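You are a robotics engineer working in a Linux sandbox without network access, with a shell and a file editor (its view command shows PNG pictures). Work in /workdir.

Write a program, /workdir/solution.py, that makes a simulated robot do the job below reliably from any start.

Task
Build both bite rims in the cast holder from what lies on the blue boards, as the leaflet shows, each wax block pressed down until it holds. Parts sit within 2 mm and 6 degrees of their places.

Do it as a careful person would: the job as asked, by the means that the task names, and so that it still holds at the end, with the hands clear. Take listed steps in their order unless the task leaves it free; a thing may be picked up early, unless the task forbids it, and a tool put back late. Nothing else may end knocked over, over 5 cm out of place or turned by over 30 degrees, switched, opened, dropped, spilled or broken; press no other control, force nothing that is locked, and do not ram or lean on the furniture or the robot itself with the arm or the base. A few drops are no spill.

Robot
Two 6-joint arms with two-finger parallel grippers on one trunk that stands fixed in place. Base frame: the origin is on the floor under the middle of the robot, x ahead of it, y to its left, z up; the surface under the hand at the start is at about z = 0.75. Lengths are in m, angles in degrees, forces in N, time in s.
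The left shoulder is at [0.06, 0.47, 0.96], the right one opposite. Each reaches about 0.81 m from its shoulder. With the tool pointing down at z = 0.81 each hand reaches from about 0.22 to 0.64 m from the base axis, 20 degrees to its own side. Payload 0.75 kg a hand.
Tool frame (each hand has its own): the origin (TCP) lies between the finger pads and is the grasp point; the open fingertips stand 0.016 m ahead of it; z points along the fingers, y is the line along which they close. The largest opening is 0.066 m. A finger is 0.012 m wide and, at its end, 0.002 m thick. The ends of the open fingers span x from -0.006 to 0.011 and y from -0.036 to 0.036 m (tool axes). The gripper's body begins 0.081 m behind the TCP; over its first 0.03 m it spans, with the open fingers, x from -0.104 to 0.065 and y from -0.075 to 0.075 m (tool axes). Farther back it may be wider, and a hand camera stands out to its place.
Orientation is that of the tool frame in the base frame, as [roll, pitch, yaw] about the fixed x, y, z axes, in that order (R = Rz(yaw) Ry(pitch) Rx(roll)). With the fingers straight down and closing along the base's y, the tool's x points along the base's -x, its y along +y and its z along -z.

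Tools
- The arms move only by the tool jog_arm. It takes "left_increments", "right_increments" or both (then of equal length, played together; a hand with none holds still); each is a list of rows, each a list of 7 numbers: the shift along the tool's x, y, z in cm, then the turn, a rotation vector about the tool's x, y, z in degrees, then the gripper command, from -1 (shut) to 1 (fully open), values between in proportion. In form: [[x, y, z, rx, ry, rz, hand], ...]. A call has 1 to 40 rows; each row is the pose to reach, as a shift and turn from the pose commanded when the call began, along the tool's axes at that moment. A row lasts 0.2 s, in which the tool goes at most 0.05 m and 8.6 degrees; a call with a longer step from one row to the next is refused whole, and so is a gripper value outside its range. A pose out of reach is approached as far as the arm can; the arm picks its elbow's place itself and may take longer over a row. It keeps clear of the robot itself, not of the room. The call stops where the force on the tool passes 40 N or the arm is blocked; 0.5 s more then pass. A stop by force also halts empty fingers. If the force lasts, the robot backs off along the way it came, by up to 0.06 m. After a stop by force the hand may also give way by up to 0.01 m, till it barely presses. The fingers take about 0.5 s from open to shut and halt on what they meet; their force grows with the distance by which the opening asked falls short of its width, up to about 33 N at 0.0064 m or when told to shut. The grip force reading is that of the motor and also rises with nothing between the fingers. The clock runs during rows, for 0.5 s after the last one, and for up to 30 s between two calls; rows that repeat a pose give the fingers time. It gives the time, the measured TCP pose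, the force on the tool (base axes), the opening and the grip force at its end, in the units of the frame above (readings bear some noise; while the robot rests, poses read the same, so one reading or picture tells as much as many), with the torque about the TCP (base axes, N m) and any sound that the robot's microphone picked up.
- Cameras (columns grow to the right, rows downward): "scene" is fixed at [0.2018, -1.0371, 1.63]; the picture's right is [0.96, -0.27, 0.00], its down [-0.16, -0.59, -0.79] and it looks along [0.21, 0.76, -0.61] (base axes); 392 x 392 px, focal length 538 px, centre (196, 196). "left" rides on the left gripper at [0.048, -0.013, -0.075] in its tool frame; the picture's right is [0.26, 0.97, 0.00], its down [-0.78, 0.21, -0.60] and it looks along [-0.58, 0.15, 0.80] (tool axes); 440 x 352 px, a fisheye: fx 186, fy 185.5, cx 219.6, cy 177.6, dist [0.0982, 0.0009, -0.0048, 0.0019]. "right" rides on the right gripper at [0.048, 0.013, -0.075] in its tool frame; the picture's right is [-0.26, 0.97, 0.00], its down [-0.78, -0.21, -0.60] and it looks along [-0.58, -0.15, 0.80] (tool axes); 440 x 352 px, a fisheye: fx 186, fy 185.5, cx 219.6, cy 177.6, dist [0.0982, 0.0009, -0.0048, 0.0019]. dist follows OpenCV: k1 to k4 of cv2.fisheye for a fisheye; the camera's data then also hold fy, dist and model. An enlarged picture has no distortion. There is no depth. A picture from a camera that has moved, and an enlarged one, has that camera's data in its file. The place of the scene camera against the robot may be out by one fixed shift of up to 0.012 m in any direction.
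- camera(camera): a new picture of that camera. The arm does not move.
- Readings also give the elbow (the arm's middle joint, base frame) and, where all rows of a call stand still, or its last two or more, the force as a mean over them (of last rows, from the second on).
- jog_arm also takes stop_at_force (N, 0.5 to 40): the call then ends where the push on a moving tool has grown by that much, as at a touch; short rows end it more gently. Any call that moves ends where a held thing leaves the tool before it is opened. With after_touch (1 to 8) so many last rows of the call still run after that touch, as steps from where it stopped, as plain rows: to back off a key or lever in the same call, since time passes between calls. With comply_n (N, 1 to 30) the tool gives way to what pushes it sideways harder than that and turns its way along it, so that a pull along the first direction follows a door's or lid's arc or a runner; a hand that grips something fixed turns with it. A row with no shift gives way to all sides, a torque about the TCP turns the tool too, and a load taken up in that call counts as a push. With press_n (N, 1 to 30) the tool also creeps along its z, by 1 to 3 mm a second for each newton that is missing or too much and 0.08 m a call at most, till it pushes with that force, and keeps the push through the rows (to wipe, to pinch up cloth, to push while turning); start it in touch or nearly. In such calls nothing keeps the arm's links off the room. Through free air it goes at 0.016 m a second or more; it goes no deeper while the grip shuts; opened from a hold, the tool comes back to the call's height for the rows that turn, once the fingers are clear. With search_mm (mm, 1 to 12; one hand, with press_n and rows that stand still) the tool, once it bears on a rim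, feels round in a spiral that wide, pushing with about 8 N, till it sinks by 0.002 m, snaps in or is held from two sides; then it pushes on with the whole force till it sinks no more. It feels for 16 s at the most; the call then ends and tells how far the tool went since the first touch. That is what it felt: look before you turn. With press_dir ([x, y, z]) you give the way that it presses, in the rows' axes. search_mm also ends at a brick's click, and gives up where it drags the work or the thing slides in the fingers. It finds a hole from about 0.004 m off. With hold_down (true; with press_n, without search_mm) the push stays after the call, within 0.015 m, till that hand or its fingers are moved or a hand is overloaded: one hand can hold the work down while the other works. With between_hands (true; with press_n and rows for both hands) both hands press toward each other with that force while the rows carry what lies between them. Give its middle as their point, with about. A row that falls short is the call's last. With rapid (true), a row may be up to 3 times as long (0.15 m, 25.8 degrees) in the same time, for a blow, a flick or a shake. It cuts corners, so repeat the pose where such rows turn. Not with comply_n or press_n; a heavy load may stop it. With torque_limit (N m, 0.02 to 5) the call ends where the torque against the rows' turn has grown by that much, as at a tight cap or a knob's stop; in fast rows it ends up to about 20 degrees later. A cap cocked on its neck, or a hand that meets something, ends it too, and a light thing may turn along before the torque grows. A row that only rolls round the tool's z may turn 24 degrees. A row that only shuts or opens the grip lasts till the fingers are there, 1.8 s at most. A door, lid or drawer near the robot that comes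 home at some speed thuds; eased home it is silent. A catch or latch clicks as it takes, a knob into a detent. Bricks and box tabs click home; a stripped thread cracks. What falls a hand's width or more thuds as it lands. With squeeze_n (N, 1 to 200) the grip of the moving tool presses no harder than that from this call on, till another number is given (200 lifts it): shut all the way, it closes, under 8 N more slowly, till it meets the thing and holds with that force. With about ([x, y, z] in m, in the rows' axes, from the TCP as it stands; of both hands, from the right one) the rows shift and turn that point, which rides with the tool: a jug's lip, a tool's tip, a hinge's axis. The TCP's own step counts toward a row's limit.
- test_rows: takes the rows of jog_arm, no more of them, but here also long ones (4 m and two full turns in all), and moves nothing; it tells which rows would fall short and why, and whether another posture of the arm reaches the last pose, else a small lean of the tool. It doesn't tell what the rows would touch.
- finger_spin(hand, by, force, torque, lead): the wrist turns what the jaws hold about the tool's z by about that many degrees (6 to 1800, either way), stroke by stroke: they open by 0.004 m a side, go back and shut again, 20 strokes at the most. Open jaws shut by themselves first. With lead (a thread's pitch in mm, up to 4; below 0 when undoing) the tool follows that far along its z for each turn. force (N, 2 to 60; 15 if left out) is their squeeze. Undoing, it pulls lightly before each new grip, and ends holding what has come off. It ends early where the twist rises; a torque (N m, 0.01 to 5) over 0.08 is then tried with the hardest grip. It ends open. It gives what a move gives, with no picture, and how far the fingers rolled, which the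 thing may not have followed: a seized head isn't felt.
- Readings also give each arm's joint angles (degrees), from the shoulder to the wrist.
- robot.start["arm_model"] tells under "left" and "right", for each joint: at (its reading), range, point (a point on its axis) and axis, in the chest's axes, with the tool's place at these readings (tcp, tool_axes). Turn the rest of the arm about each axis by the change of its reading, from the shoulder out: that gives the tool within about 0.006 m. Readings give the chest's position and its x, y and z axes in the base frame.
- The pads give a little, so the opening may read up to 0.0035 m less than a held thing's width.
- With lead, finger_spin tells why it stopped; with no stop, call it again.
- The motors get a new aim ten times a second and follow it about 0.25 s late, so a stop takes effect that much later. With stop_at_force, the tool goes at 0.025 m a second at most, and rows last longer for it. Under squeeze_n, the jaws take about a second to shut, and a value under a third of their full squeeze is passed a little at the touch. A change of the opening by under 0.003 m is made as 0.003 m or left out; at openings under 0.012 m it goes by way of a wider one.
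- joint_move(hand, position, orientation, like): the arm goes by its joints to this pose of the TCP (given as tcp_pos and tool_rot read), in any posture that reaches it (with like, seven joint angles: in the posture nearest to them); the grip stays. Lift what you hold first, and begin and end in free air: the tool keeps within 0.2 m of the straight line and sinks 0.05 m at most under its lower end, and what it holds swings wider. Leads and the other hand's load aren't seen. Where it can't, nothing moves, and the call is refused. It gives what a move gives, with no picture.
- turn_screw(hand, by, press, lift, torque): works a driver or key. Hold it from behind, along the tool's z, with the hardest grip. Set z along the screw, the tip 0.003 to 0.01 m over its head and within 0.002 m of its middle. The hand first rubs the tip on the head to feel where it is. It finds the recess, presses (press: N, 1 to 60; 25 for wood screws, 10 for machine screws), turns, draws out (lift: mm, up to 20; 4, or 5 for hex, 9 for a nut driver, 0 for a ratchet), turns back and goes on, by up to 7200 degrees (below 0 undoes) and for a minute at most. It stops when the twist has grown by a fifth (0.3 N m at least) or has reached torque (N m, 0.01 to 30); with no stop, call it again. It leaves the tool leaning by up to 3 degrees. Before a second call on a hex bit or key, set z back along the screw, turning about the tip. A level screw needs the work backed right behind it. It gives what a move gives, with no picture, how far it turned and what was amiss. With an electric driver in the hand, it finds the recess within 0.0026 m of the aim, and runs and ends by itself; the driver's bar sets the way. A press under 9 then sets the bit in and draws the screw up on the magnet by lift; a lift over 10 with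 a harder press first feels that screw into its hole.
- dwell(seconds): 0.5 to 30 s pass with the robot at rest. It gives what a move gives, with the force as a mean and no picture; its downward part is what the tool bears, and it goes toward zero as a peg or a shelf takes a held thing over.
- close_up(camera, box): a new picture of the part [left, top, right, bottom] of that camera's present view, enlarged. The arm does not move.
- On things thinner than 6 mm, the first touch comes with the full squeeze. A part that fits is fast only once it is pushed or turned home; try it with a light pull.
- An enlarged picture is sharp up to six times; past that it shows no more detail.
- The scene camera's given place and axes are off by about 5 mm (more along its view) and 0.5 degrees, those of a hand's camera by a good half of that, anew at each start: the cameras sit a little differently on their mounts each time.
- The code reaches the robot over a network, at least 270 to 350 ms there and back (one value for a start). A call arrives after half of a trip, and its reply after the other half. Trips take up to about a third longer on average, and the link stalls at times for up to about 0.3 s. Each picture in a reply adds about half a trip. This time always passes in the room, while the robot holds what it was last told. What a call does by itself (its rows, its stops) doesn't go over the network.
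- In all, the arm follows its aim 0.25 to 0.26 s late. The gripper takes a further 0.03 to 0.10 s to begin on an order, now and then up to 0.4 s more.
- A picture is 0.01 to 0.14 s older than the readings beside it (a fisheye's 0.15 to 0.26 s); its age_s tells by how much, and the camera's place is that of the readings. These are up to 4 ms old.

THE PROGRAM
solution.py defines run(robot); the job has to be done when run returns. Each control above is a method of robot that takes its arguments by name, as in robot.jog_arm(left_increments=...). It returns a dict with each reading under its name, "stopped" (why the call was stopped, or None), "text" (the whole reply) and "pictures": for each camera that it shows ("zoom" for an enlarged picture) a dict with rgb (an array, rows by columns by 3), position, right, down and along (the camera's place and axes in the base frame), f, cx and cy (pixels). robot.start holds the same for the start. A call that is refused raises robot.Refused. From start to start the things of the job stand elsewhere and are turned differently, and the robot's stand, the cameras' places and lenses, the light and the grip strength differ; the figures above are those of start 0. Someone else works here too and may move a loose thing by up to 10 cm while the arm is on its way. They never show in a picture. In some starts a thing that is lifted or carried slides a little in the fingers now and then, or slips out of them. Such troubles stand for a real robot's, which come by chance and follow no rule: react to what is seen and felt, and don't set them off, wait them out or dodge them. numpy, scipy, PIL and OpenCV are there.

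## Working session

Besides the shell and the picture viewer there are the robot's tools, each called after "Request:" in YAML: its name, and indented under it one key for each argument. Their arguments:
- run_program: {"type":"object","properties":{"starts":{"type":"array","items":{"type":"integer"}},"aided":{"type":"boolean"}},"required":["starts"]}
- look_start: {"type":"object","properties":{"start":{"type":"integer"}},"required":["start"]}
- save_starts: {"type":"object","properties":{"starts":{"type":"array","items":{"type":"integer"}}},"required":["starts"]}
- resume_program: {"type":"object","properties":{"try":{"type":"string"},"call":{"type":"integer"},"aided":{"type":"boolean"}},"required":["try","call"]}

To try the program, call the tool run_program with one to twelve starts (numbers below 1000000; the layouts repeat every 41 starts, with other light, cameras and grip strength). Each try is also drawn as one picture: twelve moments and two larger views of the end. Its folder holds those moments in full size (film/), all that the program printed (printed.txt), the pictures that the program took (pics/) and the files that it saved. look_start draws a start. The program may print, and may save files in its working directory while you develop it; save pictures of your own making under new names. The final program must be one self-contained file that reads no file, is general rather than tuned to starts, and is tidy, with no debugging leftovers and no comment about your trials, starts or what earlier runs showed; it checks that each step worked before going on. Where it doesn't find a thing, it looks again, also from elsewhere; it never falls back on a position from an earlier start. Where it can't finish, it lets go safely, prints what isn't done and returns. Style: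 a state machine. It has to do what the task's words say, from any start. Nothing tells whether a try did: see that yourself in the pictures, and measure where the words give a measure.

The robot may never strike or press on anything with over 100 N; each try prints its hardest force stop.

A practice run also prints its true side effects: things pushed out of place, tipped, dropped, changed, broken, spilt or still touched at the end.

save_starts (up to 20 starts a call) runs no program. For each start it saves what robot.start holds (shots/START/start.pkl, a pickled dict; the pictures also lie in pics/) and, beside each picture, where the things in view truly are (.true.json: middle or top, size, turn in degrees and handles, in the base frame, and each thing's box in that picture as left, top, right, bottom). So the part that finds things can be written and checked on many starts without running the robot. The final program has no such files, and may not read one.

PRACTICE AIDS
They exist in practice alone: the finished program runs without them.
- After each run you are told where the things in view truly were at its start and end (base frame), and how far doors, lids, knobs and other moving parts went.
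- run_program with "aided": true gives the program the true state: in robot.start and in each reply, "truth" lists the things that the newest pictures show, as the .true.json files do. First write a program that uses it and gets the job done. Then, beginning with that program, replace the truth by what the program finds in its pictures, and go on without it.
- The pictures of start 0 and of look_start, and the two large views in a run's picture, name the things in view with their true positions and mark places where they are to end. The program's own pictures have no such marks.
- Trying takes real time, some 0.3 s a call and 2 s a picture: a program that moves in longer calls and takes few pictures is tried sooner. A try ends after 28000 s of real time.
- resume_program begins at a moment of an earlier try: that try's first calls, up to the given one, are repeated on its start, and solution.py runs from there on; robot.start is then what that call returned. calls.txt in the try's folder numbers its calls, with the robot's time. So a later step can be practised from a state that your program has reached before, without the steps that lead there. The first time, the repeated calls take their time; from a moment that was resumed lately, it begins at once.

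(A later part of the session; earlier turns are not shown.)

```bash
cd /workdir; cat src/0_head.py src/a_geometry.py src/b_mesh.py src/c_parts.py
```

```text
import functools
import itertools
import math
from dataclasses import dataclass, field

import cv2
import numpy as np
# ------------------------------------------------------------------ geometry

MM = 1e-3
UP = np.array([0.0, 0.0, 1.0])


def rot(axis, degrees):
    """Rotation about x (0), y (1) or z (2)."""
    c, s = math.cos(math.radians(degrees)), math.sin(math.radians(degrees))
    return np.array(([[1, 0, 0], [0, c, -s], [0, s, c]],
                     [[c, 0, s], [0, 1, 0], [-s, 0, c]],
                     [[c, -s, 0], [s, c, 0], [0, 0, 1]])[axis], float)


def pose(position=(0, 0, 0), rotation=None):
    T = np.eye(4)
    T[:3, 3] = position
    if rotation is not None:
        T[:3, :3] = rotation
    return T


def inv(T):
    return pose(-T[:3, :3].T @ T[:3, 3], T[:3, :3].T)


def apply(T, points):
    return np.asarray(points) @ T[:3, :3].T + T[:3, 3]


def twist(T):
    """Shift and rotation vector (radians) of a pose."""
    return np.r_[T[:3, 3], cv2.Rodrigues(np.ascontiguousarray(T[:3, :3]))[0].ravel()]


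def untwist(v):
    return pose(v[:3], cv2.Rodrigues(np.array(v[3:6], float))[0])


def shifted(T, shift):
    return pose(T[:3, 3] + shift, T[:3, :3])


def unit(v):
    return v / np.maximum(np.linalg.norm(v, axis=-1, keepdims=True), 1e-12)


def yaw_of(T):
    return math.degrees(math.atan2(T[1, 0] - T[0, 1], T[0, 0] + T[1, 1]))


def tilt_of(T):
    return math.degrees(math.acos(np.clip(T[2, 2], -1, 1)))


def angle_of(T):
    return math.degrees(math.acos(np.clip((np.trace(T[:3, :3]) - 1) / 2, -1, 1)))


def spread(shift_mm, turn_degrees):
    """Standard deviations of a pose, as a twist."""
    return np.r_[np.ones(3) * shift_mm * MM, np.radians(np.ones(3) * turn_degrees)]



def gap_between(A, B, point):
    """How far a point moves (mm) and how its frame turns (degrees) from pose A to pose B, in the room's axes."""
    return np.r_[(apply(B, point) - apply(A, point)) / MM, np.degrees(twist(B @ inv(A))[3:])]

# ------------------------------------------------------------------ meshes

class Shape:
    """Triangles that can hide things, and points on the edges that a camera can see."""

    SPACING = 2 * MM

    def __init__(self):
        self.triangles = np.zeros((0, 3, 3))
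        self.ends = np.zeros((0, 2, 3))
        self.sides = np.zeros((0, 2, 3))
        self.sharp = np.zeros(0, bool)
        self.paint = np.zeros(0, "U8")

    def loft(self, sections, paint, crease=35, ring=False, smooth=False):
        """Adds the solid through these sections (mm). A smooth one has creases only at its ends."""
        sections = np.asarray(sections, float) * MM
        n, k = sections.shape[:2]
        quads = [(i * k + j, i * k + (j + 1) % k, (i + 1) % n * k + (j + 1) % k, (i + 1) % n * k + j)
                 for i in range(n if ring else n - 1) for j in range(k)]
        for j in range(0 if ring else (k - 1) // 2):
            cap = (j, k - 1 - j, k - 2 - j, j + 1)
            quads += [cap, tuple((n - 1) * k + c for c in cap[::-1])]
        faces = np.array([t for a, b, c, d in quads for t in ((a, b, c), (a, c, d)) if len(set(t)) == 3])
        points = sections.reshape(-1, 3)
        if np.linalg.det(points[faces]).sum() < 0:
            faces = faces[:, ::-1]
        corners = points[faces]
        normals = unit(np.cross(corners[:, 1] - corners[:, 0], corners[:, 2] - corners[:, 0]))
        self.triangles = np.r_[self.triangles, corners]
        if paint:
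            owner = {(f[i], f[(i + 1) % 3]): m for m, f in enumerate(faces) for i in range(3)}
            drawn = sorted({tuple(sorted((q[i - 1], q[i]))) for q in quads for i in range(4) if q[i - 1] != q[i]})
            edges = np.array([(a, b, owner[a, b], owner[b, a]) for a, b in drawn])
            sides = normals[edges[:, 2:]]
            sharp = (sides[:, 0] * sides[:, 1]).sum(1) < math.cos(math.radians(crease))
            if smooth:
                sharp &= edges[:, 0] // k == edges[:, 1] // k
            self.add_edges(points[edges[:, :2]], sides, sharp, paint)
        return self

    def disc(self, x, y, z, radius, paint):
        """Adds a painted dot (mm); its rim counts as an outline seen from above."""
        a = np.linspace(0, 2 * np.pi, 25)
        rim = np.c_[x + radius * np.cos(a), y + radius * np.sin(a), z + 0 * a] * MM
        self.add_edges(np.stack([rim[:-1], rim[1:]], 1), np.tile([UP, -UP], (24, 1, 1)), np.zeros(24, bool), paint)
        return self

    def add_edges(self, ends, sides, sharp, paint):
        self.ends, self.sides = np.r_[self.ends, ends], np.r_[self.sides, sides]
        self.sharp, self.paint = np.r_[self.sharp, sharp], np.r_[self.paint, [paint] * len(sharp)]

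    def done(self):
        run = self.ends[:, 1] - self.ends[:, 0]
        length = np.linalg.norm(run, axis=1)
        count = np.ceil(length / self.SPACING).astype(int)
        self.edge = np.repeat(np.arange(len(count)), count)
        self.share = np.concatenate([(np.arange(c) + 0.5) / c for c in count])
        self.points = self.ends[self.edge, 0] + run[self.edge] * self.share[:, None]
        self.steps = (run / count[:, None])[self.edge]
        self.corners = np.unique(self.triangles.reshape(-1, 3).round(6), axis=0)
        self.low, self.high = self.corners.min(0), self.corners.max(0)
        self.middle = (self.low + self.high) / 2
        return self



# ------------------------------------------------------------------ the things of the job
# Sizes are in mm. In each thing's own frame z is up from its underside and the arch's front lies toward -y.

LEG, ARCH_DEPTH, ARCH_ORIGIN, LEG_END = 19.7, 20.9, 0.5, 26.1
POCKET, POCKET_FLOOR, PLATE_LIFT, PLATE_HEIGHT = 45, 12, 15.4, 9.6
WHOLE_ARCH = np.linspace(0, 180, 19)


def mirrored(half):
    half = np.array(half, float)
    return np.r_[half, half[::-1] * [-1, 1]]


def level(outline, z):
    return np.c_[outline, np.full(len(outline), z)]


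def inset(outline, by):
    run = unit(np.roll(outline, -1, 0) - outline)
    out = np.c_[run[:, 1], -run[:, 0]] * np.sign(cv2.contourArea(outline.astype(np.float32), True))
    before = np.roll(out, 1, 0)
    return outline - by * (out + before) / (1 + (out * before).sum(1, keepdims=True))


def on_arch(angle):
    """A point of the arch's centre line and the outward direction there."""
    c, s = math.cos(math.radians(angle)), math.sin(math.radians(angle))
    return np.array([LEG * c, ARCH_ORIGIN - ARCH_DEPTH * s]), unit(np.array([ARCH_DEPTH * c, -LEG * s]))


def swept(profile, angles, legs=True):
    """Sections of a profile (outward, up) along the arch, and along the legs that join it."""
    stations = [on_arch(angle) for angle in angles]
    if legs and angles[0] == 0:
        stations.insert(0, (np.array([LEG, LEG_END]), stations[0][1]))
    if legs and angles[-1] == 180:
        stations.append((np.array([-LEG, LEG_END]), stations[-1][1]))
    return np.array([[(*(centre + out * r), z) for r, z in profile] for centre, out in stations])


def holder_shape():
    turn = np.radians(np.linspace(0, 90, 5))
    corner = np.c_[79.6 + 7.7 * np.cos(turn), 34.7 + 7.7 * np.sin(turn)]
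    plate = mirrored(np.r_[corner[::-1], corner * [1, -1]])
    shape = Shape().loft([level(plate, 0), level(plate, POCKET_FLOOR - 0.2)], "metal", crease=40)
    wall = mirrored([(26.7, 33), (33, 26.7), (33, 0.6), (28.6, -15.8), (18.3, -27.2), (6.9, -31.8)])
    for x, paint in ((-POCKET, "mint"), (POCKET, "yellow")):
        rim = wall + [x, 0]
        shape.loft([level(rim, 11.8), level(rim, 16), level(inset(rim, 2.6), 16), level(inset(rim, 2.9), 11.8)],
                   "black", crease=180, ring=True)
        shape.disc(x, 3.1, 11.8, 11, paint).disc(x - 16, -36.9, 11.8, 3.8, paint)
    return shape.done()


def cast_shape(paint, teeth):
    base = mirrored([(25, 29), (29, 25), (29, 0.8), (25, -14), (16, -24), (6.1, -28)])
    shape = Shape().loft([level(inset(base, 0.6), 0), level(base, 0.6), level(base, 13)], paint, crease=50)
    shape.loft(swept(mirrored([(7.6, 12.8), (3.8, 21.5), (2.4, 22.8)]), WHOLE_ARCH), paint, smooth=True)
    if teeth:
        shape.loft(swept(mirrored([(3.5, 20), (4, 28), (1.5, 32)]), np.linspace(43, 137, 7)), None)
    return shape.done()


def baseplate_shape(paint, palate):
    outside = mirrored([(8.3, 0), (6.6, PLATE_HEIGHT - 1), (5.6, PLATE_HEIGHT)])
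    channel = np.r_[outside, mirrored([(6.5, 0), (4.7, PLATE_HEIGHT - 2)])[::-1]]
    shape = Shape()
    if palate:
        edge = swept([(-7.4, 0)], WHOLE_ARCH[::3])[:, 0, :2]
        shape.loft(swept(channel, WHOLE_ARCH), paint, smooth=True).loft([level(edge, 0.6), level(edge, 1.5)], paint)
    else:
        shape.loft(swept(channel, np.linspace(0, 44, 5)), paint, smooth=True)
        shape.loft(swept(channel, np.linspace(136, 180, 5)), paint, smooth=True)
        shape.loft(swept([(-7, 0), (-5, 6), (-7.9, 6), (-9.8, 0)], np.linspace(44, 136, 9)), paint, smooth=True)
    return shape.done()


def curved_shape():
    profile = mirrored([(4.6, 0), (5, 0.4), (5, 11.4), (4.4, 12)])
    return Shape().loft(swept(profile, WHOLE_ARCH, legs=False), "red", smooth=True).done()


def bar_shape(paint, length):
    outline = mirrored([(5, length / 2), (5, -length / 2)])
    return Shape().loft([level(outline, 0), level(outline, 11.2), level(inset(outline, 0.8), 12)], paint, 40).done()


@functools.lru_cache(maxsize=None)
def fingers_shape(opening):
    """Both fingers in the tool's frame, this many mm apart."""
    shape, turn = Shape(), np.radians(np.arange(0, 360, 30))
    for side in (1, -1):
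        tip = [(-1.5, 0.2, 16.3), (8.2, 0.2, 16.3), (8.2, 1.5, 16.3), (-1.5, 1.5, 16.3)]
        root = [(-27.7, 7.3, -58), (23.7, 7.3, -58), (23.7, 32.1, -58), (-27.7, 22, -58)]
        knuckle = [np.c_[22.3 + 5.6 * np.sin(turn), y + 0 * turn, -49.5 + 5.6 * np.cos(turn)] for y in (7.3, 25.1)]
        for sections, paint in (([tip, root], "black"), (knuckle, None)):
            shape.loft((np.array(sections) + [0, opening / 2, 0]) * [1, side, 1], paint, crease=180)
    return shape.done()


HOLDER = holder_shape()
```

```bash
cd /workdir; cat src/d_picture.py src/e_fit.py
```

```text
# ------------------------------------------------------------------ pictures

class Picture:
    """A camera picture, plain or fisheye, with its colours balanced by `gain`."""

    def __init__(self, shot, gain=1.0):
        self.rgb = cv2.GaussianBlur(shot["rgb"].astype(np.float32) * np.float32(gain), (0, 0), 0.7)
        self.f, self.centre = shot["f"], np.array([shot["cx"], shot["cy"]]) - 0.5
        self.focal = np.array([shot["f"], shot.get("fy", shot["f"])])
        self.dist = shot.get("dist") if shot.get("model") == "fisheye" else None
        u, _, vt = np.linalg.svd(np.c_[shot["right"], shot["down"], shot["along"]])
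        self.T = pose(shot["position"], u @ vt)

    def project(self, points):
        """Pixels of points given in the camera's frame."""
        side, depth = points[..., :2], points[..., 2:]
        if self.dist is None:
            return self.centre + self.focal * side / np.maximum(depth, 1e-4)
        angle = np.arctan2(np.linalg.norm(side, axis=-1, keepdims=True), depth)
        return self.centre + self.focal * unit(side) * angle * np.polyval([*self.dist[::-1], 1], angle ** 2)

    def shows(self, points, border=3):
        pixels = self.project(points)
        inside = ((pixels > border) & (pixels < np.array(self.rgb.shape[1::-1]) - 1 - border)).all(-1)
        return inside & (unit(points)[..., 2] > 0.47)

    def sample(self, grid):
        """Colours at a grid of points."""
        return cv2.remap(self.rgb, self.project(grid).astype(np.float32), None, cv2.INTER_LINEAR,
                         borderMode=cv2.BORDER_REPLICATE)


# ------------------------------------------------------------------ fitting shapes to edges

@dataclass(eq=False)
class Body:
    """A shape and its pose in the camera's frame. A fixed one only hides others."""
    shape: Shape
    T: np.ndarray
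    fixed: bool = False
    score: float = 0.0
    seen: float = 0.0
    doubt: np.ndarray = None


@dataclass
class Link:
    """Expects `body` at `offset` in the frame of `anchor` (None: the camera), within `sigma`."""
    anchor: Body
    body: Body
    offset: np.ndarray
    sigma: np.ndarray


def hidden(points, triangles, margin=0.5 * MM):
    """Which points (camera frame) lie behind one of the triangles."""
    a, b, c = triangles.astype(np.float32).transpose(1, 0, 2)
    normal = np.cross(b - a, c - a)
    reach = (normal * a).sum(1)
    front = reach < 0
    a, b, c, normal, reach = a[front], b[front], c[front], normal[front], reach[front]
    near = (points - margin * unit(points)).astype(np.float32)
    behind = near @ normal.T < reach
    for p, q in ((a, b), (b, c), (c, a)):
        behind &= near @ np.cross(p, q).T <= 0
    return behind.any(1)


class Outline:
    """The visible edge points of a body, each with the line across the edge along which to search."""

    def __init__(self, body, triangles, pictures):
        shape, T = body.shape, body.T
        facing = np.einsum("nij,nj->ni", shape.sides, inv(T)[:3, 3] - shape.ends[:, 0]) > 0
        contour = facing[:, 0] != facing[:, 1]
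        index = np.flatnonzero((contour | (shape.sharp & facing.all(1)))[shape.edge])
        points = apply(T, shape.points[index])
        across = np.cross(unit(points), shape.steps[index] @ T[:3, :3].T)
        length = np.linalg.norm(across, axis=1)
        across = unit(across) * np.where(facing[shape.edge[index], 0], 1, -1)[:, None]
        source = np.full(len(index), -1)
        for n, picture in sorted(enumerate(pictures), key=lambda item: item[1].f):
            source[picture.shows(points)] = n
        keep = (source >= 0) & (length > 0.2 * MM)
        keep[keep] = ~hidden(points[keep] + 0.15 * MM * across[keep], triangles)
        self.body, self.index, self.source = body, index[keep], source[keep]
        self.points, self.across, self.length = points[keep], across[keep], length[keep]
        self.contour, self.paint = contour[shape.edge[self.index]], shape.paint[shape.edge[self.index]]

    def scan(self, pictures, reach):
        """Rates every place on the search lines as the edge: a step in colour, with the body's paint inside."""
        self.pixel = np.linalg.norm(self.points, axis=1) / np.array([p.f for p in pictures])[self.source]
        step = np.maximum(0.7 * self.pixel, reach / 24)
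        half = min(int(reach / step.min()), 24) + 5
        self.offsets = step[:, None] * np.arange(-half, half + 1)
        lines = self.points[:, None] + self.offsets[..., None] * self.across[:, None]
        colours = np.zeros(lines.shape, np.float32)
        for n, picture in enumerate(pictures):
            if (self.source == n).any():
                colours[self.source == n] = picture.sample(lines[self.source == n])
        own = np.zeros(self.offsets.shape, np.float32)
        for paint in set(self.paint):
            own[self.paint == paint] = likeness(colours[self.paint == paint], paint)
        light = np.log(colours + 20)
        change = np.roll(light, -1, 1) - np.roll(light, 1, 1)
        grey = change.mean(2, keepdims=True)
        slope = np.sqrt(grey[..., 0] ** 2 + 3 * ((change - grey) ** 2).sum(2))
        before, after = np.roll(slope, 1, 1), np.roll(slope, -1, 1)
        peak = (slope >= before) & (slope > after)
        self.offsets += peak * step[:, None] * 0.5 * (after - before) / np.maximum(2 * slope - before - after, 1e-6)
        inside = np.maximum(np.roll(own, 2, 1), np.roll(own, 3, 1))
        outside = np.minimum(np.roll(own, -2, 1), np.roll(own, -3, 1))
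        fits = inside * np.where(self.contour[:, None], 1 - 0.75 * outside, 0.6 * outside)
        self.rating = peak * slope ** 2 / (slope ** 2 + 0.12 ** 2) * (0.02 + fits)
        self.rating[:, :3] = self.rating[:, -3:] = 0

    def misses(self, width):
        """How far each point is from its likeliest edge now, how sure that edge is, and its variance."""
        now = apply(self.body.T, self.body.shape.points[self.index])
        gap = self.offsets - ((now - self.points) * self.across).sum(1, keepdims=True)
        odds = self.rating * np.exp(-0.5 * (gap / np.hypot(width, 0.6 * self.pixel[:, None])) ** 2)
        total = odds.sum(1) + 1e-9
        miss = (odds * gap).sum(1) / total
        variance = (odds * (gap - miss[:, None]) ** 2).sum(1) / total
        return miss, total / (total + 0.15), variance + (0.15 * MM) ** 2 + (0.4 * self.pixel) ** 2 + (width / 4) ** 2

    def equations(self, width):
        miss, sure, variance = self.misses(width)
        across = self.across @ self.body.T[:3, :3]
        slopes = np.c_[across, np.cross(self.body.shape.points[self.index], across)]
        return slopes, miss, sure / variance * self.length / (6 * MM)


def adjoint(T):
    R, (x, y, z) = T[:3, :3], T[:3, 3]
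    return np.block([[R, np.array([[0, -z, y], [z, 0, -x], [-y, x, 0]]) @ R], [np.zeros((3, 3)), R]])


def fit(pictures, bodies, links, widths=(2, 1, 0.5, 0.3)):
    """Moves the free bodies until their edges lie on those in the pictures, searching ever nearer (mm)."""
    free = [body for body in bodies if not body.fixed]
    slot = {body: slice(6 * n, 6 * n + 6) for n, body in enumerate(free)}
    for width in np.array(widths) * MM:
        triangles = np.concatenate([apply(body.T, body.shape.triangles) for body in bodies])
        outlines = [Outline(body, triangles, pictures) for body in free]
        outlines = [outline for outline in outlines if len(outline.index) > 3]
        for outline in outlines:
            outline.scan(pictures, 2.5 * width)
        for _ in range(4):
            H, g = np.diag(np.tile(spread(100, 90) ** -2, len(free))), np.zeros(6 * len(free))
            for outline in outlines:
                slopes, miss, weight = outline.equations(width)
                H[slot[outline.body], slot[outline.body]] += slopes.T * weight @ slopes
                g[slot[outline.body]] += slopes.T @ (weight * miss)
            for link in links:
                between = link.body.T if link.anchor is None else inv(link.anchor.T) @ link.body.T
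                slopes = np.zeros((6, len(g)))
                if link.body in slot:
                    slopes[:, slot[link.body]] = np.eye(6)
                if link.anchor in slot:
                    slopes[:, slot[link.anchor]] = -adjoint(inv(between))
                H += slopes.T / link.sigma ** 2 @ slopes
                g -= slopes.T @ (twist(inv(link.offset) @ between) / link.sigma ** 2)
            change = np.linalg.solve(H, g)
            for body in free:
                body.T = body.T @ untwist(change[slot[body]])
    doubt = np.linalg.inv(H)
    for body in free:
        body.score, body.seen, body.doubt = 0.0, 0.0, doubt[slot[body], slot[body]]
    for outline in outlines:
        weight = outline.length * np.where(outline.contour, 1, 0.3)
        outline.body.seen = weight.sum()
        outline.body.score = float(weight @ outline.misses(0.3 * MM)[1] / weight.sum())
    return outlines
```

```bash
cd /workdir; cat src/f_arm.py dev/exp7.py dev/hook.py
```

```text
# ------------------------------------------------------------------ arms

UPPER_ARM, FOREARM, HAND = np.array([0.05955, 0, 0.3]), 0.3, 0.19974
DOWN = rot(0, 180)
TIP = np.array([3.3, 0, 16.3]) * MM
WIDEST = 66 * MM
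BODY = np.array([(x, y, z) for z in (-0.081, -0.111)
                 for x, half in ((0.065, 0.03), (0.02, 0.075), (-0.03, 0.075), (-0.067, 0.04), (-0.104, 0.03))
                 for y in (-half, 0, half)])
TABLE = 0.75
CRUISE = TABLE + 0.085


class Setback(Exception):
    """A step did not work out as planned."""


def forward(q):
    """The tool's pose in the shoulder's frame."""
    R = rot(2, q[0]) @ rot(1, q[1])
    elbow = R @ UPPER_ARM
    R = R @ rot(1, q[2])
    wrist = elbow + FOREARM * R[:, 2]
    R = R @ rot(2, q[3]) @ rot(1, q[4]) @ rot(2, q[5])
    return pose(wrist + HAND * R[:, 2], R)


def inverse(T):
    """Joint angles for one or many tool poses in the shoulder's frame."""
    R = T[..., :3, :3]
    x, y, z = np.moveaxis(T[..., :3, 3] - HAND * R[..., 2], -1, 0)
    upper, crank = np.linalg.norm(UPPER_ARM), math.atan2(UPPER_ARM[0], UPPER_ARM[2])
    bend = np.arccos(np.clip((x * x + y * y + z * z - upper ** 2 - FOREARM ** 2) / (2 * upper * FOREARM), -1, 1))
    waist = np.arctan2(y, x)
    rise = np.arctan2(np.hypot(x, y), z) - np.arctan2(FOREARM * np.sin(bend), upper + FOREARM * np.cos(bend))
    along = np.stack([np.cos(waist) * np.sin(rise + bend), np.sin(waist) * np.sin(rise + bend),
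                      np.cos(rise + bend)], -1)
    side = np.stack([-np.sin(waist), np.cos(waist), 0 * waist], -1)
    M = np.stack([np.cross(side, along), side, along], -2) @ R
    return np.degrees(np.stack([waist, rise - crank, bend + crank, np.arctan2(M[..., 1, 2], M[..., 0, 2]),
                                np.arccos(np.clip(M[..., 2, 2], -1, 1)), np.arctan2(M[..., 2, 1], -M[..., 2, 0])], -1))


def strain(q):
    """How awkward one or many postures are; infinite beyond the limits."""
    low, high = np.array([-100, -70, 37, -110, 14, -168]), np.array([100, 68, 158, 110, 120, 168])
    cost = (np.maximum(62 - q[..., 2], 0) / 12) ** 2 + (np.maximum(q[..., 2] - 135, 0) / 10) ** 2
    cost = cost + (np.maximum(30 - q[..., 4], 0) / 12) ** 2 + (np.maximum(abs(q[..., 5]) - 145, 0) / 15) ** 2
    return np.where(((q > low) & (q < high)).all(-1), cost, np.inf)


def steps_between(A, B, shift, turn):
    between = inv(A) @ B
    return max(math.ceil(np.linalg.norm(between[:3, 3]) / shift), math.ceil(angle_of(between) / turn), 1)


class Arm:
    """One arm with its hand and camera. Poses are true ones: the readings corrected by `errors`."""

    ERROR_SPREAD = np.r_[0.6, 0.6, 0.6, 2.5, 1.5, 3, spread(5, 0.6), spread(3, 0.25)]
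    FRICTION = np.array([0.2, 0.8, 0.4, 0.2, 0.3, 0.15])
    JITTER = np.array([0.09, 0.15, 0.11, 0.1, 0.1, 0.1])
    STIFFNESS = np.array([1.0, 4.6, 4.0, 0.7, 1.5, 0.3])

    def __init__(self, robot, side):
        self.robot, self.side = robot, side
        self.sign = 1 if side == "left" else -1
        self.shoulder = pose(np.add(robot.start["arm_model"][side]["point"][1], robot.start["chest position"]))
        self.errors = np.zeros(18)
        self.friction = np.array([self.FRICTION, self.FRICTION])
        self.gain, self.opening, self.aim = 1.0, WIDEST, None
        self.read(robot.start)
        self.mount = inv(self.measured) @ Picture(robot.start["pictures"][side]).T

    def read(self, reply):
        roll, pitch, yaw = reply[f"{self.side}_tool_rot"]
        self.measured = pose(reply[f"{self.side}_tcp_pos"], rot(2, yaw) @ rot(1, pitch) @ rot(0, roll))
        self.q = inverse(inv(self.shoulder) @ self.measured)
        self.width, self.reply = reply[f"{self.side}_grip_width"], reply

    # -- geometry

    def tool(self, q=None):
        return self.shoulder @ untwist(self.errors[6:12]) @ forward((self.q if q is None else q) + self.errors[:6])

    def lens(self):
        """The camera's pose in the tool's frame."""
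        return self.mount @ untwist(self.errors[12:])

    def camera(self, q=None):
        return self.tool(q) @ self.lens()

    def joints(self, T):
        return inverse(inv(self.shoulder @ untwist(self.errors[6:12])) @ T) - self.errors[:6]

    def jacobian(self, point):
        """Shift of a point of the tool (mm) and its turn (degrees), for one degree of each joint."""
        T = self.tool()
        nudged = [self.tool(self.q + 0.01 * axis) for axis in np.eye(6)]
        return np.array([gap_between(T, U, point) for U in nudged]).T / 0.01

    def hull(self):
        return np.r_[BODY, [TIP + [0, side * self.opening / 2, 0] for side in (1, -1)]]

    def fingers(self):
        return Body(fingers_shape(round(self.width / MM)), inv(self.lens()), fixed=True)

    # -- moving

    def sync(self):
        """Makes the commanded pose a known one: the present."""
        reading, T = self.reply, self.measured
        self.read(self.robot.joint_move(hand=self.side, position=reading[f"{self.side}_tcp_pos"],
                                        orientation=reading[f"{self.side}_tool_rot"],
                                        like=reading[f"{self.side}_joint angles"]))
        self.aim = T

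    def sag(self, q):
        reach = forward(np.r_[0, q[1:]])[0, 3]
        return np.array([0, -2.2 * reach, -0.4, 0, 0, 0])

    def play(self, commands):
        """Sends joint commands as rows of tool poses."""
        poses, last = [], inverse(inv(self.shoulder) @ self.aim)
        for command in commands:
            count = steps_between(forward(last), forward(command), 0.04, 7.5)
            poses += [self.shoulder @ forward(q) for q in np.linspace(last, command, count + 1)[1:]]
            last = command
        grip = float(np.interp(self.opening / MM, [0, 26, 66], [-1, -0.2, 1]))
        for first in range(0, len(poses), 40):
            batch = poses[first:first + 40]
            rows = [(twist(inv(self.aim) @ T) / spread(10, 1)).tolist() + [grip] for T in batch]
            self.read(self.robot.jog_arm(**{f"{self.side}_increments": rows}))
            self.aim = self.measured if self.reply["stopped"] else batch[-1]
            if self.reply["stopped"]:
                raise Setback(f"the {self.side} arm was stopped")

    def follow(self, path, learn=False):
        """Follows joint postures, commanding each joint as far ahead as its friction holds it back."""
        commands, last = [], self.q
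        for q in path:
            way = np.sign(q - last) * (abs(q - last) > 0.02)
            commands.append(q + self.sag(q) + way * np.where(way > 0, *self.friction))
            last = q
        self.play(commands + [commands[-1]] * 2 + [last + self.sag(last)])
        if learn:
            short = np.clip(way * (last - self.q), -0.3, 0.3)
            self.friction += 0.5 * short * [way > 0, way < 0]
            self.friction = np.clip(self.friction, 0.2 * self.FRICTION, 2.5 * self.FRICTION)

    def line(self, A, B, step):
        """Postures along the straight way between two tool poses."""
        turn = twist(inv(A) @ B) * [0, 0, 0, 1, 1, 1]
        return [self.joints(shifted(A @ untwist(share * turn), share * (B - A)[:3, 3]))
                for share in np.linspace(0, 1, steps_between(A, B, step, 5) + 1)[1:]]

    def slide(self, T, step=0.01):
        self.follow(self.line(self.tool(), T, step))

    def travel(self, T, load=np.zeros((0, 3))):
        """Goes up, across and down to a tool pose, no farther out than it starts or ends."""
        hull, start = np.r_[self.hull(), load], self.tool()
        outmost = max(apply(start, hull)[:, 0].max(), apply(T, hull)[:, 0].max(), 0.6)

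        def clear(U):
            points = apply(U, hull)
            return shifted(U, [min(outmost - points[:, 0].max(), 0), 0, max(CRUISE - points[:, 2].min(), 0)])

        first, last = self.joints(clear(start)), self.joints(clear(T))
        count = max(math.ceil((abs(last - first) / [3, 3, 4, 6, 6, 7]).max()), 1)
        across = [self.joints(clear(self.tool(q))) for q in np.linspace(first, last, count + 1)[1:]]
        self.follow(self.line(start, clear(start), 0.015) + across + self.line(clear(T), T, 0.015))

    def correction(self, T, point, weights):
        """The joint change toward a tool pose that leaves the least error, given that each moved joint adds some."""
        J, gap = self.jacobian(point) * weights[:, None], gap_between(self.tool(), T, point) * weights
        noise = ((J * self.JITTER) ** 2).sum(0)
        options = []
        for moved in itertools.product((0, 1), repeat=6):
            used = J * moved
            change = np.linalg.solve(used.T @ used + 0.002 * np.eye(6), used.T @ gap)
            options.append((((gap - J @ change) ** 2).sum() + noise @ moved, change))
        return min(options, key=lambda option: option[0])[1]

    def settle(self, T, point=TIP, within=0.7, tries=6):
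        """Corrects until the point of the tool is within so many mm of where the tool pose puts it."""
        weights = np.array([1, 1, 0.6, 0.3, 0.3, 0.5])
        for _ in range(tries):
            if np.linalg.norm(gap_between(self.tool(), T, point) * weights) < within:
                break
            change = self.correction(T, point, weights)
            if not change.any():
                break
            self.follow([self.q + change], learn=True)

    def grip(self, opening):
        self.opening = min(opening, WIDEST)
        self.play([self.q + self.sag(self.q)] * 4)

    def park(self):
        self.travel(pose([0.3, self.sign * 0.47, 1.0], rot(2, 180) @ DOWN))

    # -- looking

    def picture(self):
        return Picture(self.robot.camera(camera=self.side)["pictures"][self.side], self.gain)

    def close_up(self, wide, points):
        """An enlarged picture of these points of the room, which `wide` also shows."""
        pixels = wide.project(apply(inv(self.camera()), points))
        size = np.array(wide.rgb.shape[1::-1])
        half = np.clip(np.ptp(pixels, axis=0).max() / 2 + 14, 40, 120)
        middle = np.clip((pixels.min(0) + pixels.max(0)) / 2, half + size * 0.04, size * 0.96 - half)
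        box = [int(edge) for edge in (*(middle - half), *(middle + half))]
        return Picture(self.robot.close_up(camera=self.side, box=box)["pictures"]["zoom"], self.gain)

    def view(self, target, distance, spin=0, sway=0):
        """A tool pose from which the camera sees the target past the fingers, or None."""
        x, y, _ = target - self.shoulder[:3, 3]
        gaze = unit(np.array([-0.2, 0.05 * self.sign, 1]))
        options = []
        for lean in range(-20, 56, 5):
            R = rot(2, math.degrees(math.atan2(y, x)) + 180) @ rot(1, lean) @ rot(0, sway) @ DOWN @ rot(2, spin)
            T = pose(target - R @ (distance * gaze + self.lens()[:3, 3]), R)
            points = apply(T, self.hull())
            if points[:, 2].min() > TABLE + 0.07 and points[:, 0].max() < max(0.62, target[0] + 0.06):
                options.append((strain(self.joints(T)) + (lean / 20) ** 2, T))
        cost, T = min(options, key=lambda option: option[0], default=(np.inf, None))
        return T if np.isfinite(cost) else None
def run(robot):
    arms=[Arm(robot,s) for s in('left','right')]
    for a in arms: a.sync();a.park()
    h=np.array([t for t in robot.start['truth'] if 'holder' in t['name']][0]['centre'])
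    for a in arms:
        for x,y in((.27,.48),(.43,.48),(.59,.48),(.59,.28),(.43,.28),(.27,.28),(.27,.08),(.43,.08),(.59,.08)):
            T=a.view(np.array([x,a.sign*y,TABLE]),.26)
            if T is None: print('no view',a.side,x,y);continue
            a.travel(T);w=a.picture();LOG[-1]['tag']='survey';tr=TRUTH['last']
            for t in tr:
                if any(k in t['name'] for k in('wax block','baseplate','jaw cast')) and abs(t['centre'][0]-x)<.08 and abs(t['centre'][1]-a.sign*y)<(.1 if y!=.48 else .1):
                    a.close_up(w,np.array(t['centre'])+np.array([[1,1,0],[-1,-1,0],[1,-1,0],[-1,1,0]])*.035);LOG[-1]['tag']='cand'
        for spin,sway,d in((0,0,.2),(-70,15,.19),(-140,-12,.21),(140,15,.2),(70,-18,.19),(10,20,.21)):
            T=a.view(h,d,spin,sway)
            if T is None: print('no calib view',a.side,spin);continue
            a.travel(T);w=a.picture();LOG[-1]['tag']='holder';a.close_up(w,h+np.array([[1,1,0],[-1,-1,0],[1,-1,0],[-1,1,0]])*.075);LOG[-1]['tag']='holder'
        T=a.tool();e=[]
        for k in range(4):
            U=shifted(T,np.array([[5,3,-4],[-6,4,5],[3,-8,2],[0,0,0]][k])*MM);n=len(LOG);a.slide(U);e0=gap_between(a.tool(),U,TIP);a.settle(U,within=.5);e.append((np.linalg.norm(e0[:3]).round(1).item(),gap_between(a.tool(),U,TIP)[:3].round(1).tolist(),len(LOG)-n))
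        print(a.side,e);a.park()

# ---- development only
import pickle as _pk, time as _tm, traceback as _tb
LOG=[];TRUTH={}
class Recorder:
    def __init__(s,robot):
        s._r=robot;s.start=robot.start;s.Refused=robot.Refused;LOG.append(dict(call='start',reply=robot.start))
    def __getattr__(s,name):
        def f(**kw):
            e=dict(call=name,kw=kw,cpu=_tm.process_time(),real=_tm.time());LOG.append(e)
            try: r=getattr(s._r,name)(**kw)
            except s.Refused as x: e['refused']=str(x);raise
            e['reply']=r;TRUTH['last']=r.get('truth',TRUTH.get('last'));return r
        return f
_run=run
def run(robot):
    try: _run(Recorder(robot))
    except Exception: _tb.print_exc()
    finally:
        for e in LOG:
            for p in e.get('reply',{}).get('pictures',{}).values(): p['rgb']=cv2.imencode('.png',np.asarray(p['rgb']))[1]
        _pk.dump(LOG,open('log.pkl','wb'));print('calls',len(LOG),'cpu %.0f'%_tm.process_time())
```

View /workdir/view/leaflet.png

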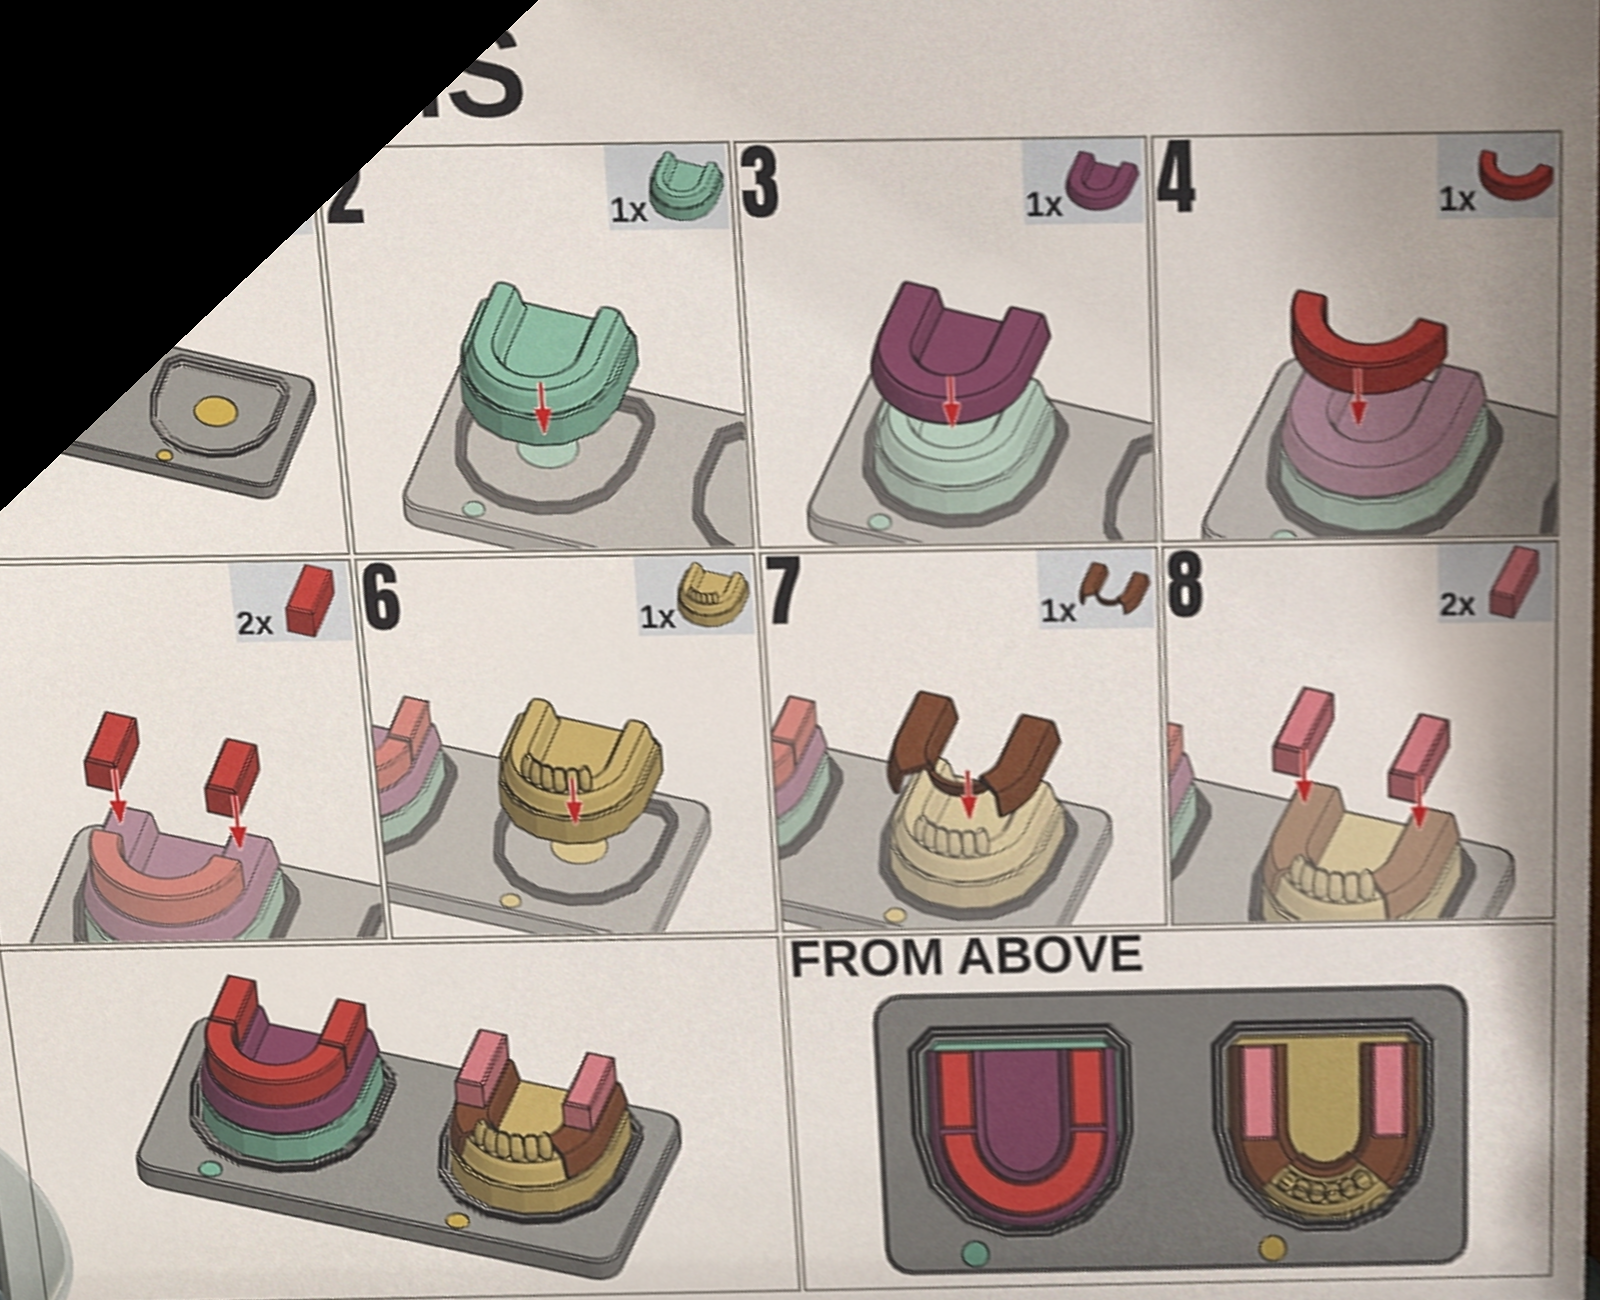

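View /workdir/start0/pics/000_scene.png

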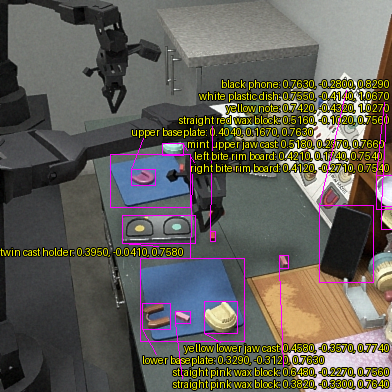

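```bash
cd /workdir; cat dev/vis.py dev/colour0.py dev/camerr2.py dev/fake.py dev/plot.py dev/tile.py dev/truth.py dev/reach.py; ls runs/011_start0 | head; ls view | head -80
```

```text
import sys,pickle,time; sys.path.insert(0,'/workdir/dev')
from PIL import Image
from tile import tile
for f in ('src/0_head','src/a_geometry','src/b_mesh','dev/models_p','src/d_picture','dev/colour0','src/e_fit'): exec(compile(open(f'/workdir/{f}.py').read(),f,'exec'))
np.set_printoptions(precision=2,suppress=True,linewidth=200)
def draw(pic,bodies,S=1,crop=None,text=None):
    im=cv2.resize(np.clip(255*(pic.rgb/255)**.8,0,255).astype('u1'),None,fx=S,fy=S,interpolation=cv2.INTER_CUBIC)
    tri=np.concatenate([apply(b.T,b.shape.triangles) for b in bodies]);U=[]
    for b in bodies:
        o=Outline(b,tri,[pic])
        if len(o.index)<4: continue
        o.scan([pic],1*MM);sure=o.misses(.3*MM)[1];uv=(pic.project(o.points)+.5)*S-.5
        if not b.fixed: U.append(uv)
        for p,s in zip(uv,sure): cv2.circle(im,tuple((p*16).astype(int)),int(10*S**.7),(0,255,0) if s>.5 else (255,255,0) if b.fixed else (255,0,255),-1,cv2.LINE_AA,4)
    if crop and U:
        U=np.concatenate(U);c=(U.min(0)+U.max(0))/2;h=max(np.ptp(U,axis=0).max()*.6,30);im=cv2.getRectSubPix(im,(int(2*h),int(2*h)),tuple(map(float,c)))
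    return im
def show(ims,n=4,sz=440,labels=None,out='/workdir/view/a.png'): Image.fromarray(tile(ims,n,sz,labels)).save(out)
def load(run): return pickle.load(open(f'/workdir/runs/{run}/log.pkl','rb'))
def true_pose(t,shape): 
    T=pose(t['centre'],rot(2,t['yaw']));return T@pose(-shape.middle)
def ramp(x,a,b): return np.clip((x-a)/(b-a),0,1)
def likeness(c,paint):
    hsv=cv2.cvtColor(np.ascontiguousarray(c,np.float32).reshape(-1,1,3)/255,cv2.COLOR_RGB2HSV).reshape(c.shape);h,s,v=np.moveaxis(hsv,-1,0)
    if paint=='black': return ramp(v,.42,.25)*ramp(s,.5,.3)
    if paint=='metal': return ramp(s,.2,.1)*ramp(v,.2,.4)
    h0,dh,s0={'red':(355,20,.35),'pink':(345,20,.15),'magenta':(322,18,.2),'brown':(20,9,.35),'yellow':(48,15,.2),'mint':(162,20,.17)}[paint]
    return ramp(abs((h-h0+180)%360-180),dh+8,dh)*ramp(s,s0*.6,s0)
from vis import *
import lib0
from scipy.optimize import least_squares
D=pickle.load(open('holderviews.pkl','rb'))
for run in('006_start8','006_start16'):
  st=pickle.load(open(f'/workdir/shots/{run.split("start")[1]}/start.pkl','rb'))
  for side in('left','right'):
    V=[d for d in D if d['run']==run and d['side']==side];sh=np.array(st['arm_model'][side]['point'][1])+st['chest position']
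    for name,use in(('joints+cam',[1,0,1,0]),('base+cam',[0,1,1,0]),('joints+base+cam',[1,1,1,0]),('joints+shift+cam',[1,2,1,0]),('tcprot+cam',[0,0,1,1]),('tcprot+shift+cam',[0,2,1,1])):
        def res(x,raw=False):
            dq=x[:6]*use[0];B=x[6:12]*(use[1]>0)*([1,1,1,0,0,0] if use[1]==2 else 1);M=x[12:18]*use[2];Rr=x[18:21]*use[3];out=[]
            for d in V:
                T=pose(sh)@untwist(B*spread(1,1))@lib0.fk(np.zeros(3),d['q']+dq);T[:3,:3]=untwist([0,0,0,*np.radians(Rr)])[:3,:3]@T[:3,:3]
                C=T@inv(d['T'])@d['C']@untwist(M*spread(1,1));W=d['W']@untwist(np.array([x[21],x[22],0,0,0,x[23]])*spread(1,1))
                out.append(twist(inv(d['B'])@inv(C)@W)/spread(1,1))
            if raw: return np.array(out)
            return np.r_[(np.array(out)/[.3,.3,.4,.25,.15,.1]).ravel(),x/np.r_[[5]*6,[30]*3,[4]*3,[2.5]*3,[.4]*3,[5]*3,.3,.3,.3]]
        s=least_squares(res,np.zeros(24));x=s.x
        print(run,side,f'{name:18s} cost {s.cost:7.1f}',np.sqrt((res(x,True)**2).mean(0)),'dq',x[:6] if use[0] else '','base',x[6:12] if use[1] else '','cam',x[12:18],x[18:21] if use[3] else '')
# kinematic stand-in for the robot, to catch errors before a real try
import sys,pickle,runpy,numpy as np
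from scipy.spatial.transform import Rotation as Ro
sys.path.insert(0,'/workdir/dev');from truth import truth
class Fake:
    class Refused(Exception): pass
    def __init__(s,n):
        s.start=pickle.load(open(f'/workdir/shots/{n}/start.pkl','rb'));s.start['truth']=truth(n);s.r=dict(s.start);s.t=0;s.T={}
        for k in('left','right'):
            T=np.eye(4);T[:3,3]=s.r[k+'_tcp_pos'];T[:3,:3]=Ro.from_euler('xyz',s.r[k+'_tool_rot'],degrees=True).as_matrix();s.T[k]=T
    def out(s):
        for k,T in s.T.items(): s.r[k+'_tcp_pos']=list(T[:3,3]);s.r[k+'_tool_rot']=list(Ro.from_matrix(T[:3,:3]).as_euler('xyz',degrees=True))
        return dict(s.r,stopped=None,pictures={})
    def joint_move(s,**k): return s.out()
    def jog_arm(s,**kw):
        for k in('left','right'):
            rows=kw.get(k+'_increments')
            if rows:
                P=np.eye(4);assert len(rows)<=40
                for r in rows:
                    D=np.eye(4);D[:3,3]=np.array(r[:3])/100;D[:3,:3]=Ro.from_rotvec(r[3:6],degrees=True).as_matrix();d=np.linalg.inv(P)@D;P=D
                    assert np.linalg.norm(d[:3,3])<.05 and np.degrees(Ro.from_matrix(d[:3,:3]).magnitude())<8.6,(r,d)
                s.T[k]=s.T[k]@D;s.t+=.2*len(rows)+.9
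        return s.out()
    def camera(s,camera): s.t+=.6;return dict(pictures={camera:dict(s.start['pictures'][camera])},truth=s.start['truth'])
    def close_up(s,camera,box): s.t+=.6;return dict(pictures={'zoom':dict(s.start['pictures'][camera])},truth=s.start['truth'])
if __name__=='__main__':
    import os;os.chdir('/tmp')
    for n in sys.argv[1:]: r=Fake(int(n));runpy.run_path('/workdir/solution.py')['run'](r);print(n,'time',r.t)
import numpy as np,cv2
from PIL import Image
COL=[(220,0,0),(0,150,0),(0,0,220),(200,120,0),(150,0,150),(0,150,150),(90,90,90)]
def plot(series,title='',W=480,H=320,lines=True):
    im=np.full((H,W,3),255,np.uint8)
    X=np.concatenate([s[0] for s in series]);Y=np.concatenate([s[1] for s in series])
    x0,x1,y0,y1=X.min(),X.max()+1e-9,Y.min(),Y.max()+1e-9
    f=lambda x,y:(int(45+(x-x0)/(x1-x0)*(W-55)),int(H-22-(y-y0)/(y1-y0)*(H-45)))
    def ticks(a,b):
        st=10**np.floor(np.log10((b-a)/3));st*=[1,2,5][int(np.searchsorted([8,16],(b-a)/st))];return np.arange(np.ceil(a/st)*st,b,st)
    for t in ticks(x0,x1): cv2.line(im,f(t,y0),f(t,y1),(225,225,225));cv2.putText(im,'%g'%round(t,4),(f(t,y0)[0]-10,H-5),0,.35,(0,0,0))
    for t in ticks(y0,y1): cv2.line(im,f(x0,t),f(x1,t),(225,225,225));cv2.putText(im,'%g'%round(t,4),(2,f(x0,t)[1]+4),0,.35,(0,0,0))
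    for k,s in enumerate(series):
        P=[f(x,y) for x,y in zip(*s[:2])]
        if lines: cv2.polylines(im,[np.array(P)],False,COL[k%7],1,cv2.LINE_AA)
        for p in P: cv2.circle(im,p,2,COL[k%7],-1)
    cv2.putText(im,title,(50,14),0,.45,(0,0,0));return im
def grid(ims,n,out='/workdir/view/a.png'):
    ims=list(ims)
    while len(ims)%n: ims.append(ims[0]*0+255)
    Image.fromarray(np.vstack([np.hstack(ims[i:i+n]) for i in range(0,len(ims),n)])).save(out)
import sys,numpy as np,cv2
from PIL import Image
def tile(ims,n=3,sz=None,labels=None):
    if sz is None: sz=max(max(i.shape[:2]) for i in ims)
    out=[]
    for k,i in enumerate(ims):
        s=sz/max(i.shape[:2]); i=cv2.resize(i,None,fx=s,fy=s,interpolation=cv2.INTER_CUBIC if s>=1 else cv2.INTER_AREA)
        if i.ndim==2: i=np.dstack([i]*3)
        c=np.zeros((sz,sz,3),np.uint8); c[:i.shape[0],:i.shape[1]]=i[:sz,:sz,:3]
        if labels: cv2.putText(c,str(labels[k]),(4,16),0,0.5,(255,255,0),1)
        out.append(c)
    while len(out)%n: out.append(out[0]*0)
    return np.vstack([np.hstack(out[i:i+n]) for i in range(0,len(out),n)])
if __name__=='__main__':
    o,n,sz=sys.argv[1],int(sys.argv[2]),int(sys.argv[3]); fs=sys.argv[4:]
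    Image.fromarray(tile([np.array(Image.open(f).convert('RGB')) for f in fs],n,sz,[f.split('/')[-1] for f in fs])).save(o)
import json
def truth(s):
    seen={}
    for c in ['scene','left','right']:
        d=json.load(open(f'/workdir/shots/{s}/pics/000_{c}.true.json'))
        for t in d['things']:
            seen[(t['name'],tuple(t['centre']))]=t
    return list(seen.values())
from vis import *
from truth import truth
import lib0
for s in range(20):
    st=pickle.load(open(f'/workdir/shots/{s}/start.pkl','rb'));tr=truth(s)
    h=[t for t in tr if 'holder' in t['name']][0];H=pose([*h['centre'][:2],.75],rot(2,h['yaw']))
    bs=[(t['centre'][:2],t['yaw']) for t in tr if 'rim board' in t['name']]
    out=''
    for side in('left','right'):
        sh=np.array(st['arm_model'][side]['point'][1])+st['chest position'];out+=' '+side[0]+':'
        for p in ([-.045,0,.03],[-.065,.014,.045],[-.025,.014,.045],[.045,0,.03],[.025,.012,.045],[.065,.012,.045]):
            best=None
            for lean in sorted(range(-50,51,2),key=abs):
                w=apply(H,np.array(p)+[0,.205*np.sin(np.radians(lean)),.205*np.cos(np.radians(lean))])
                if np.linalg.norm(w-sh)<.58: best=lean;break
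            out+='%4s'%best if best is not None else '   -'
    print('%2d'%s,h['centre'][:2],h['yaw'],out,'|',bs,sh.round(3),h['foot_top_z'][0])
calls.txt
film
film.png
log.pkl
pics
printed.txt
solution.py
a.png
above.png
b.png
leaflet.png
m1.png
m2.png
p12.png
p14.png
p15.png
```

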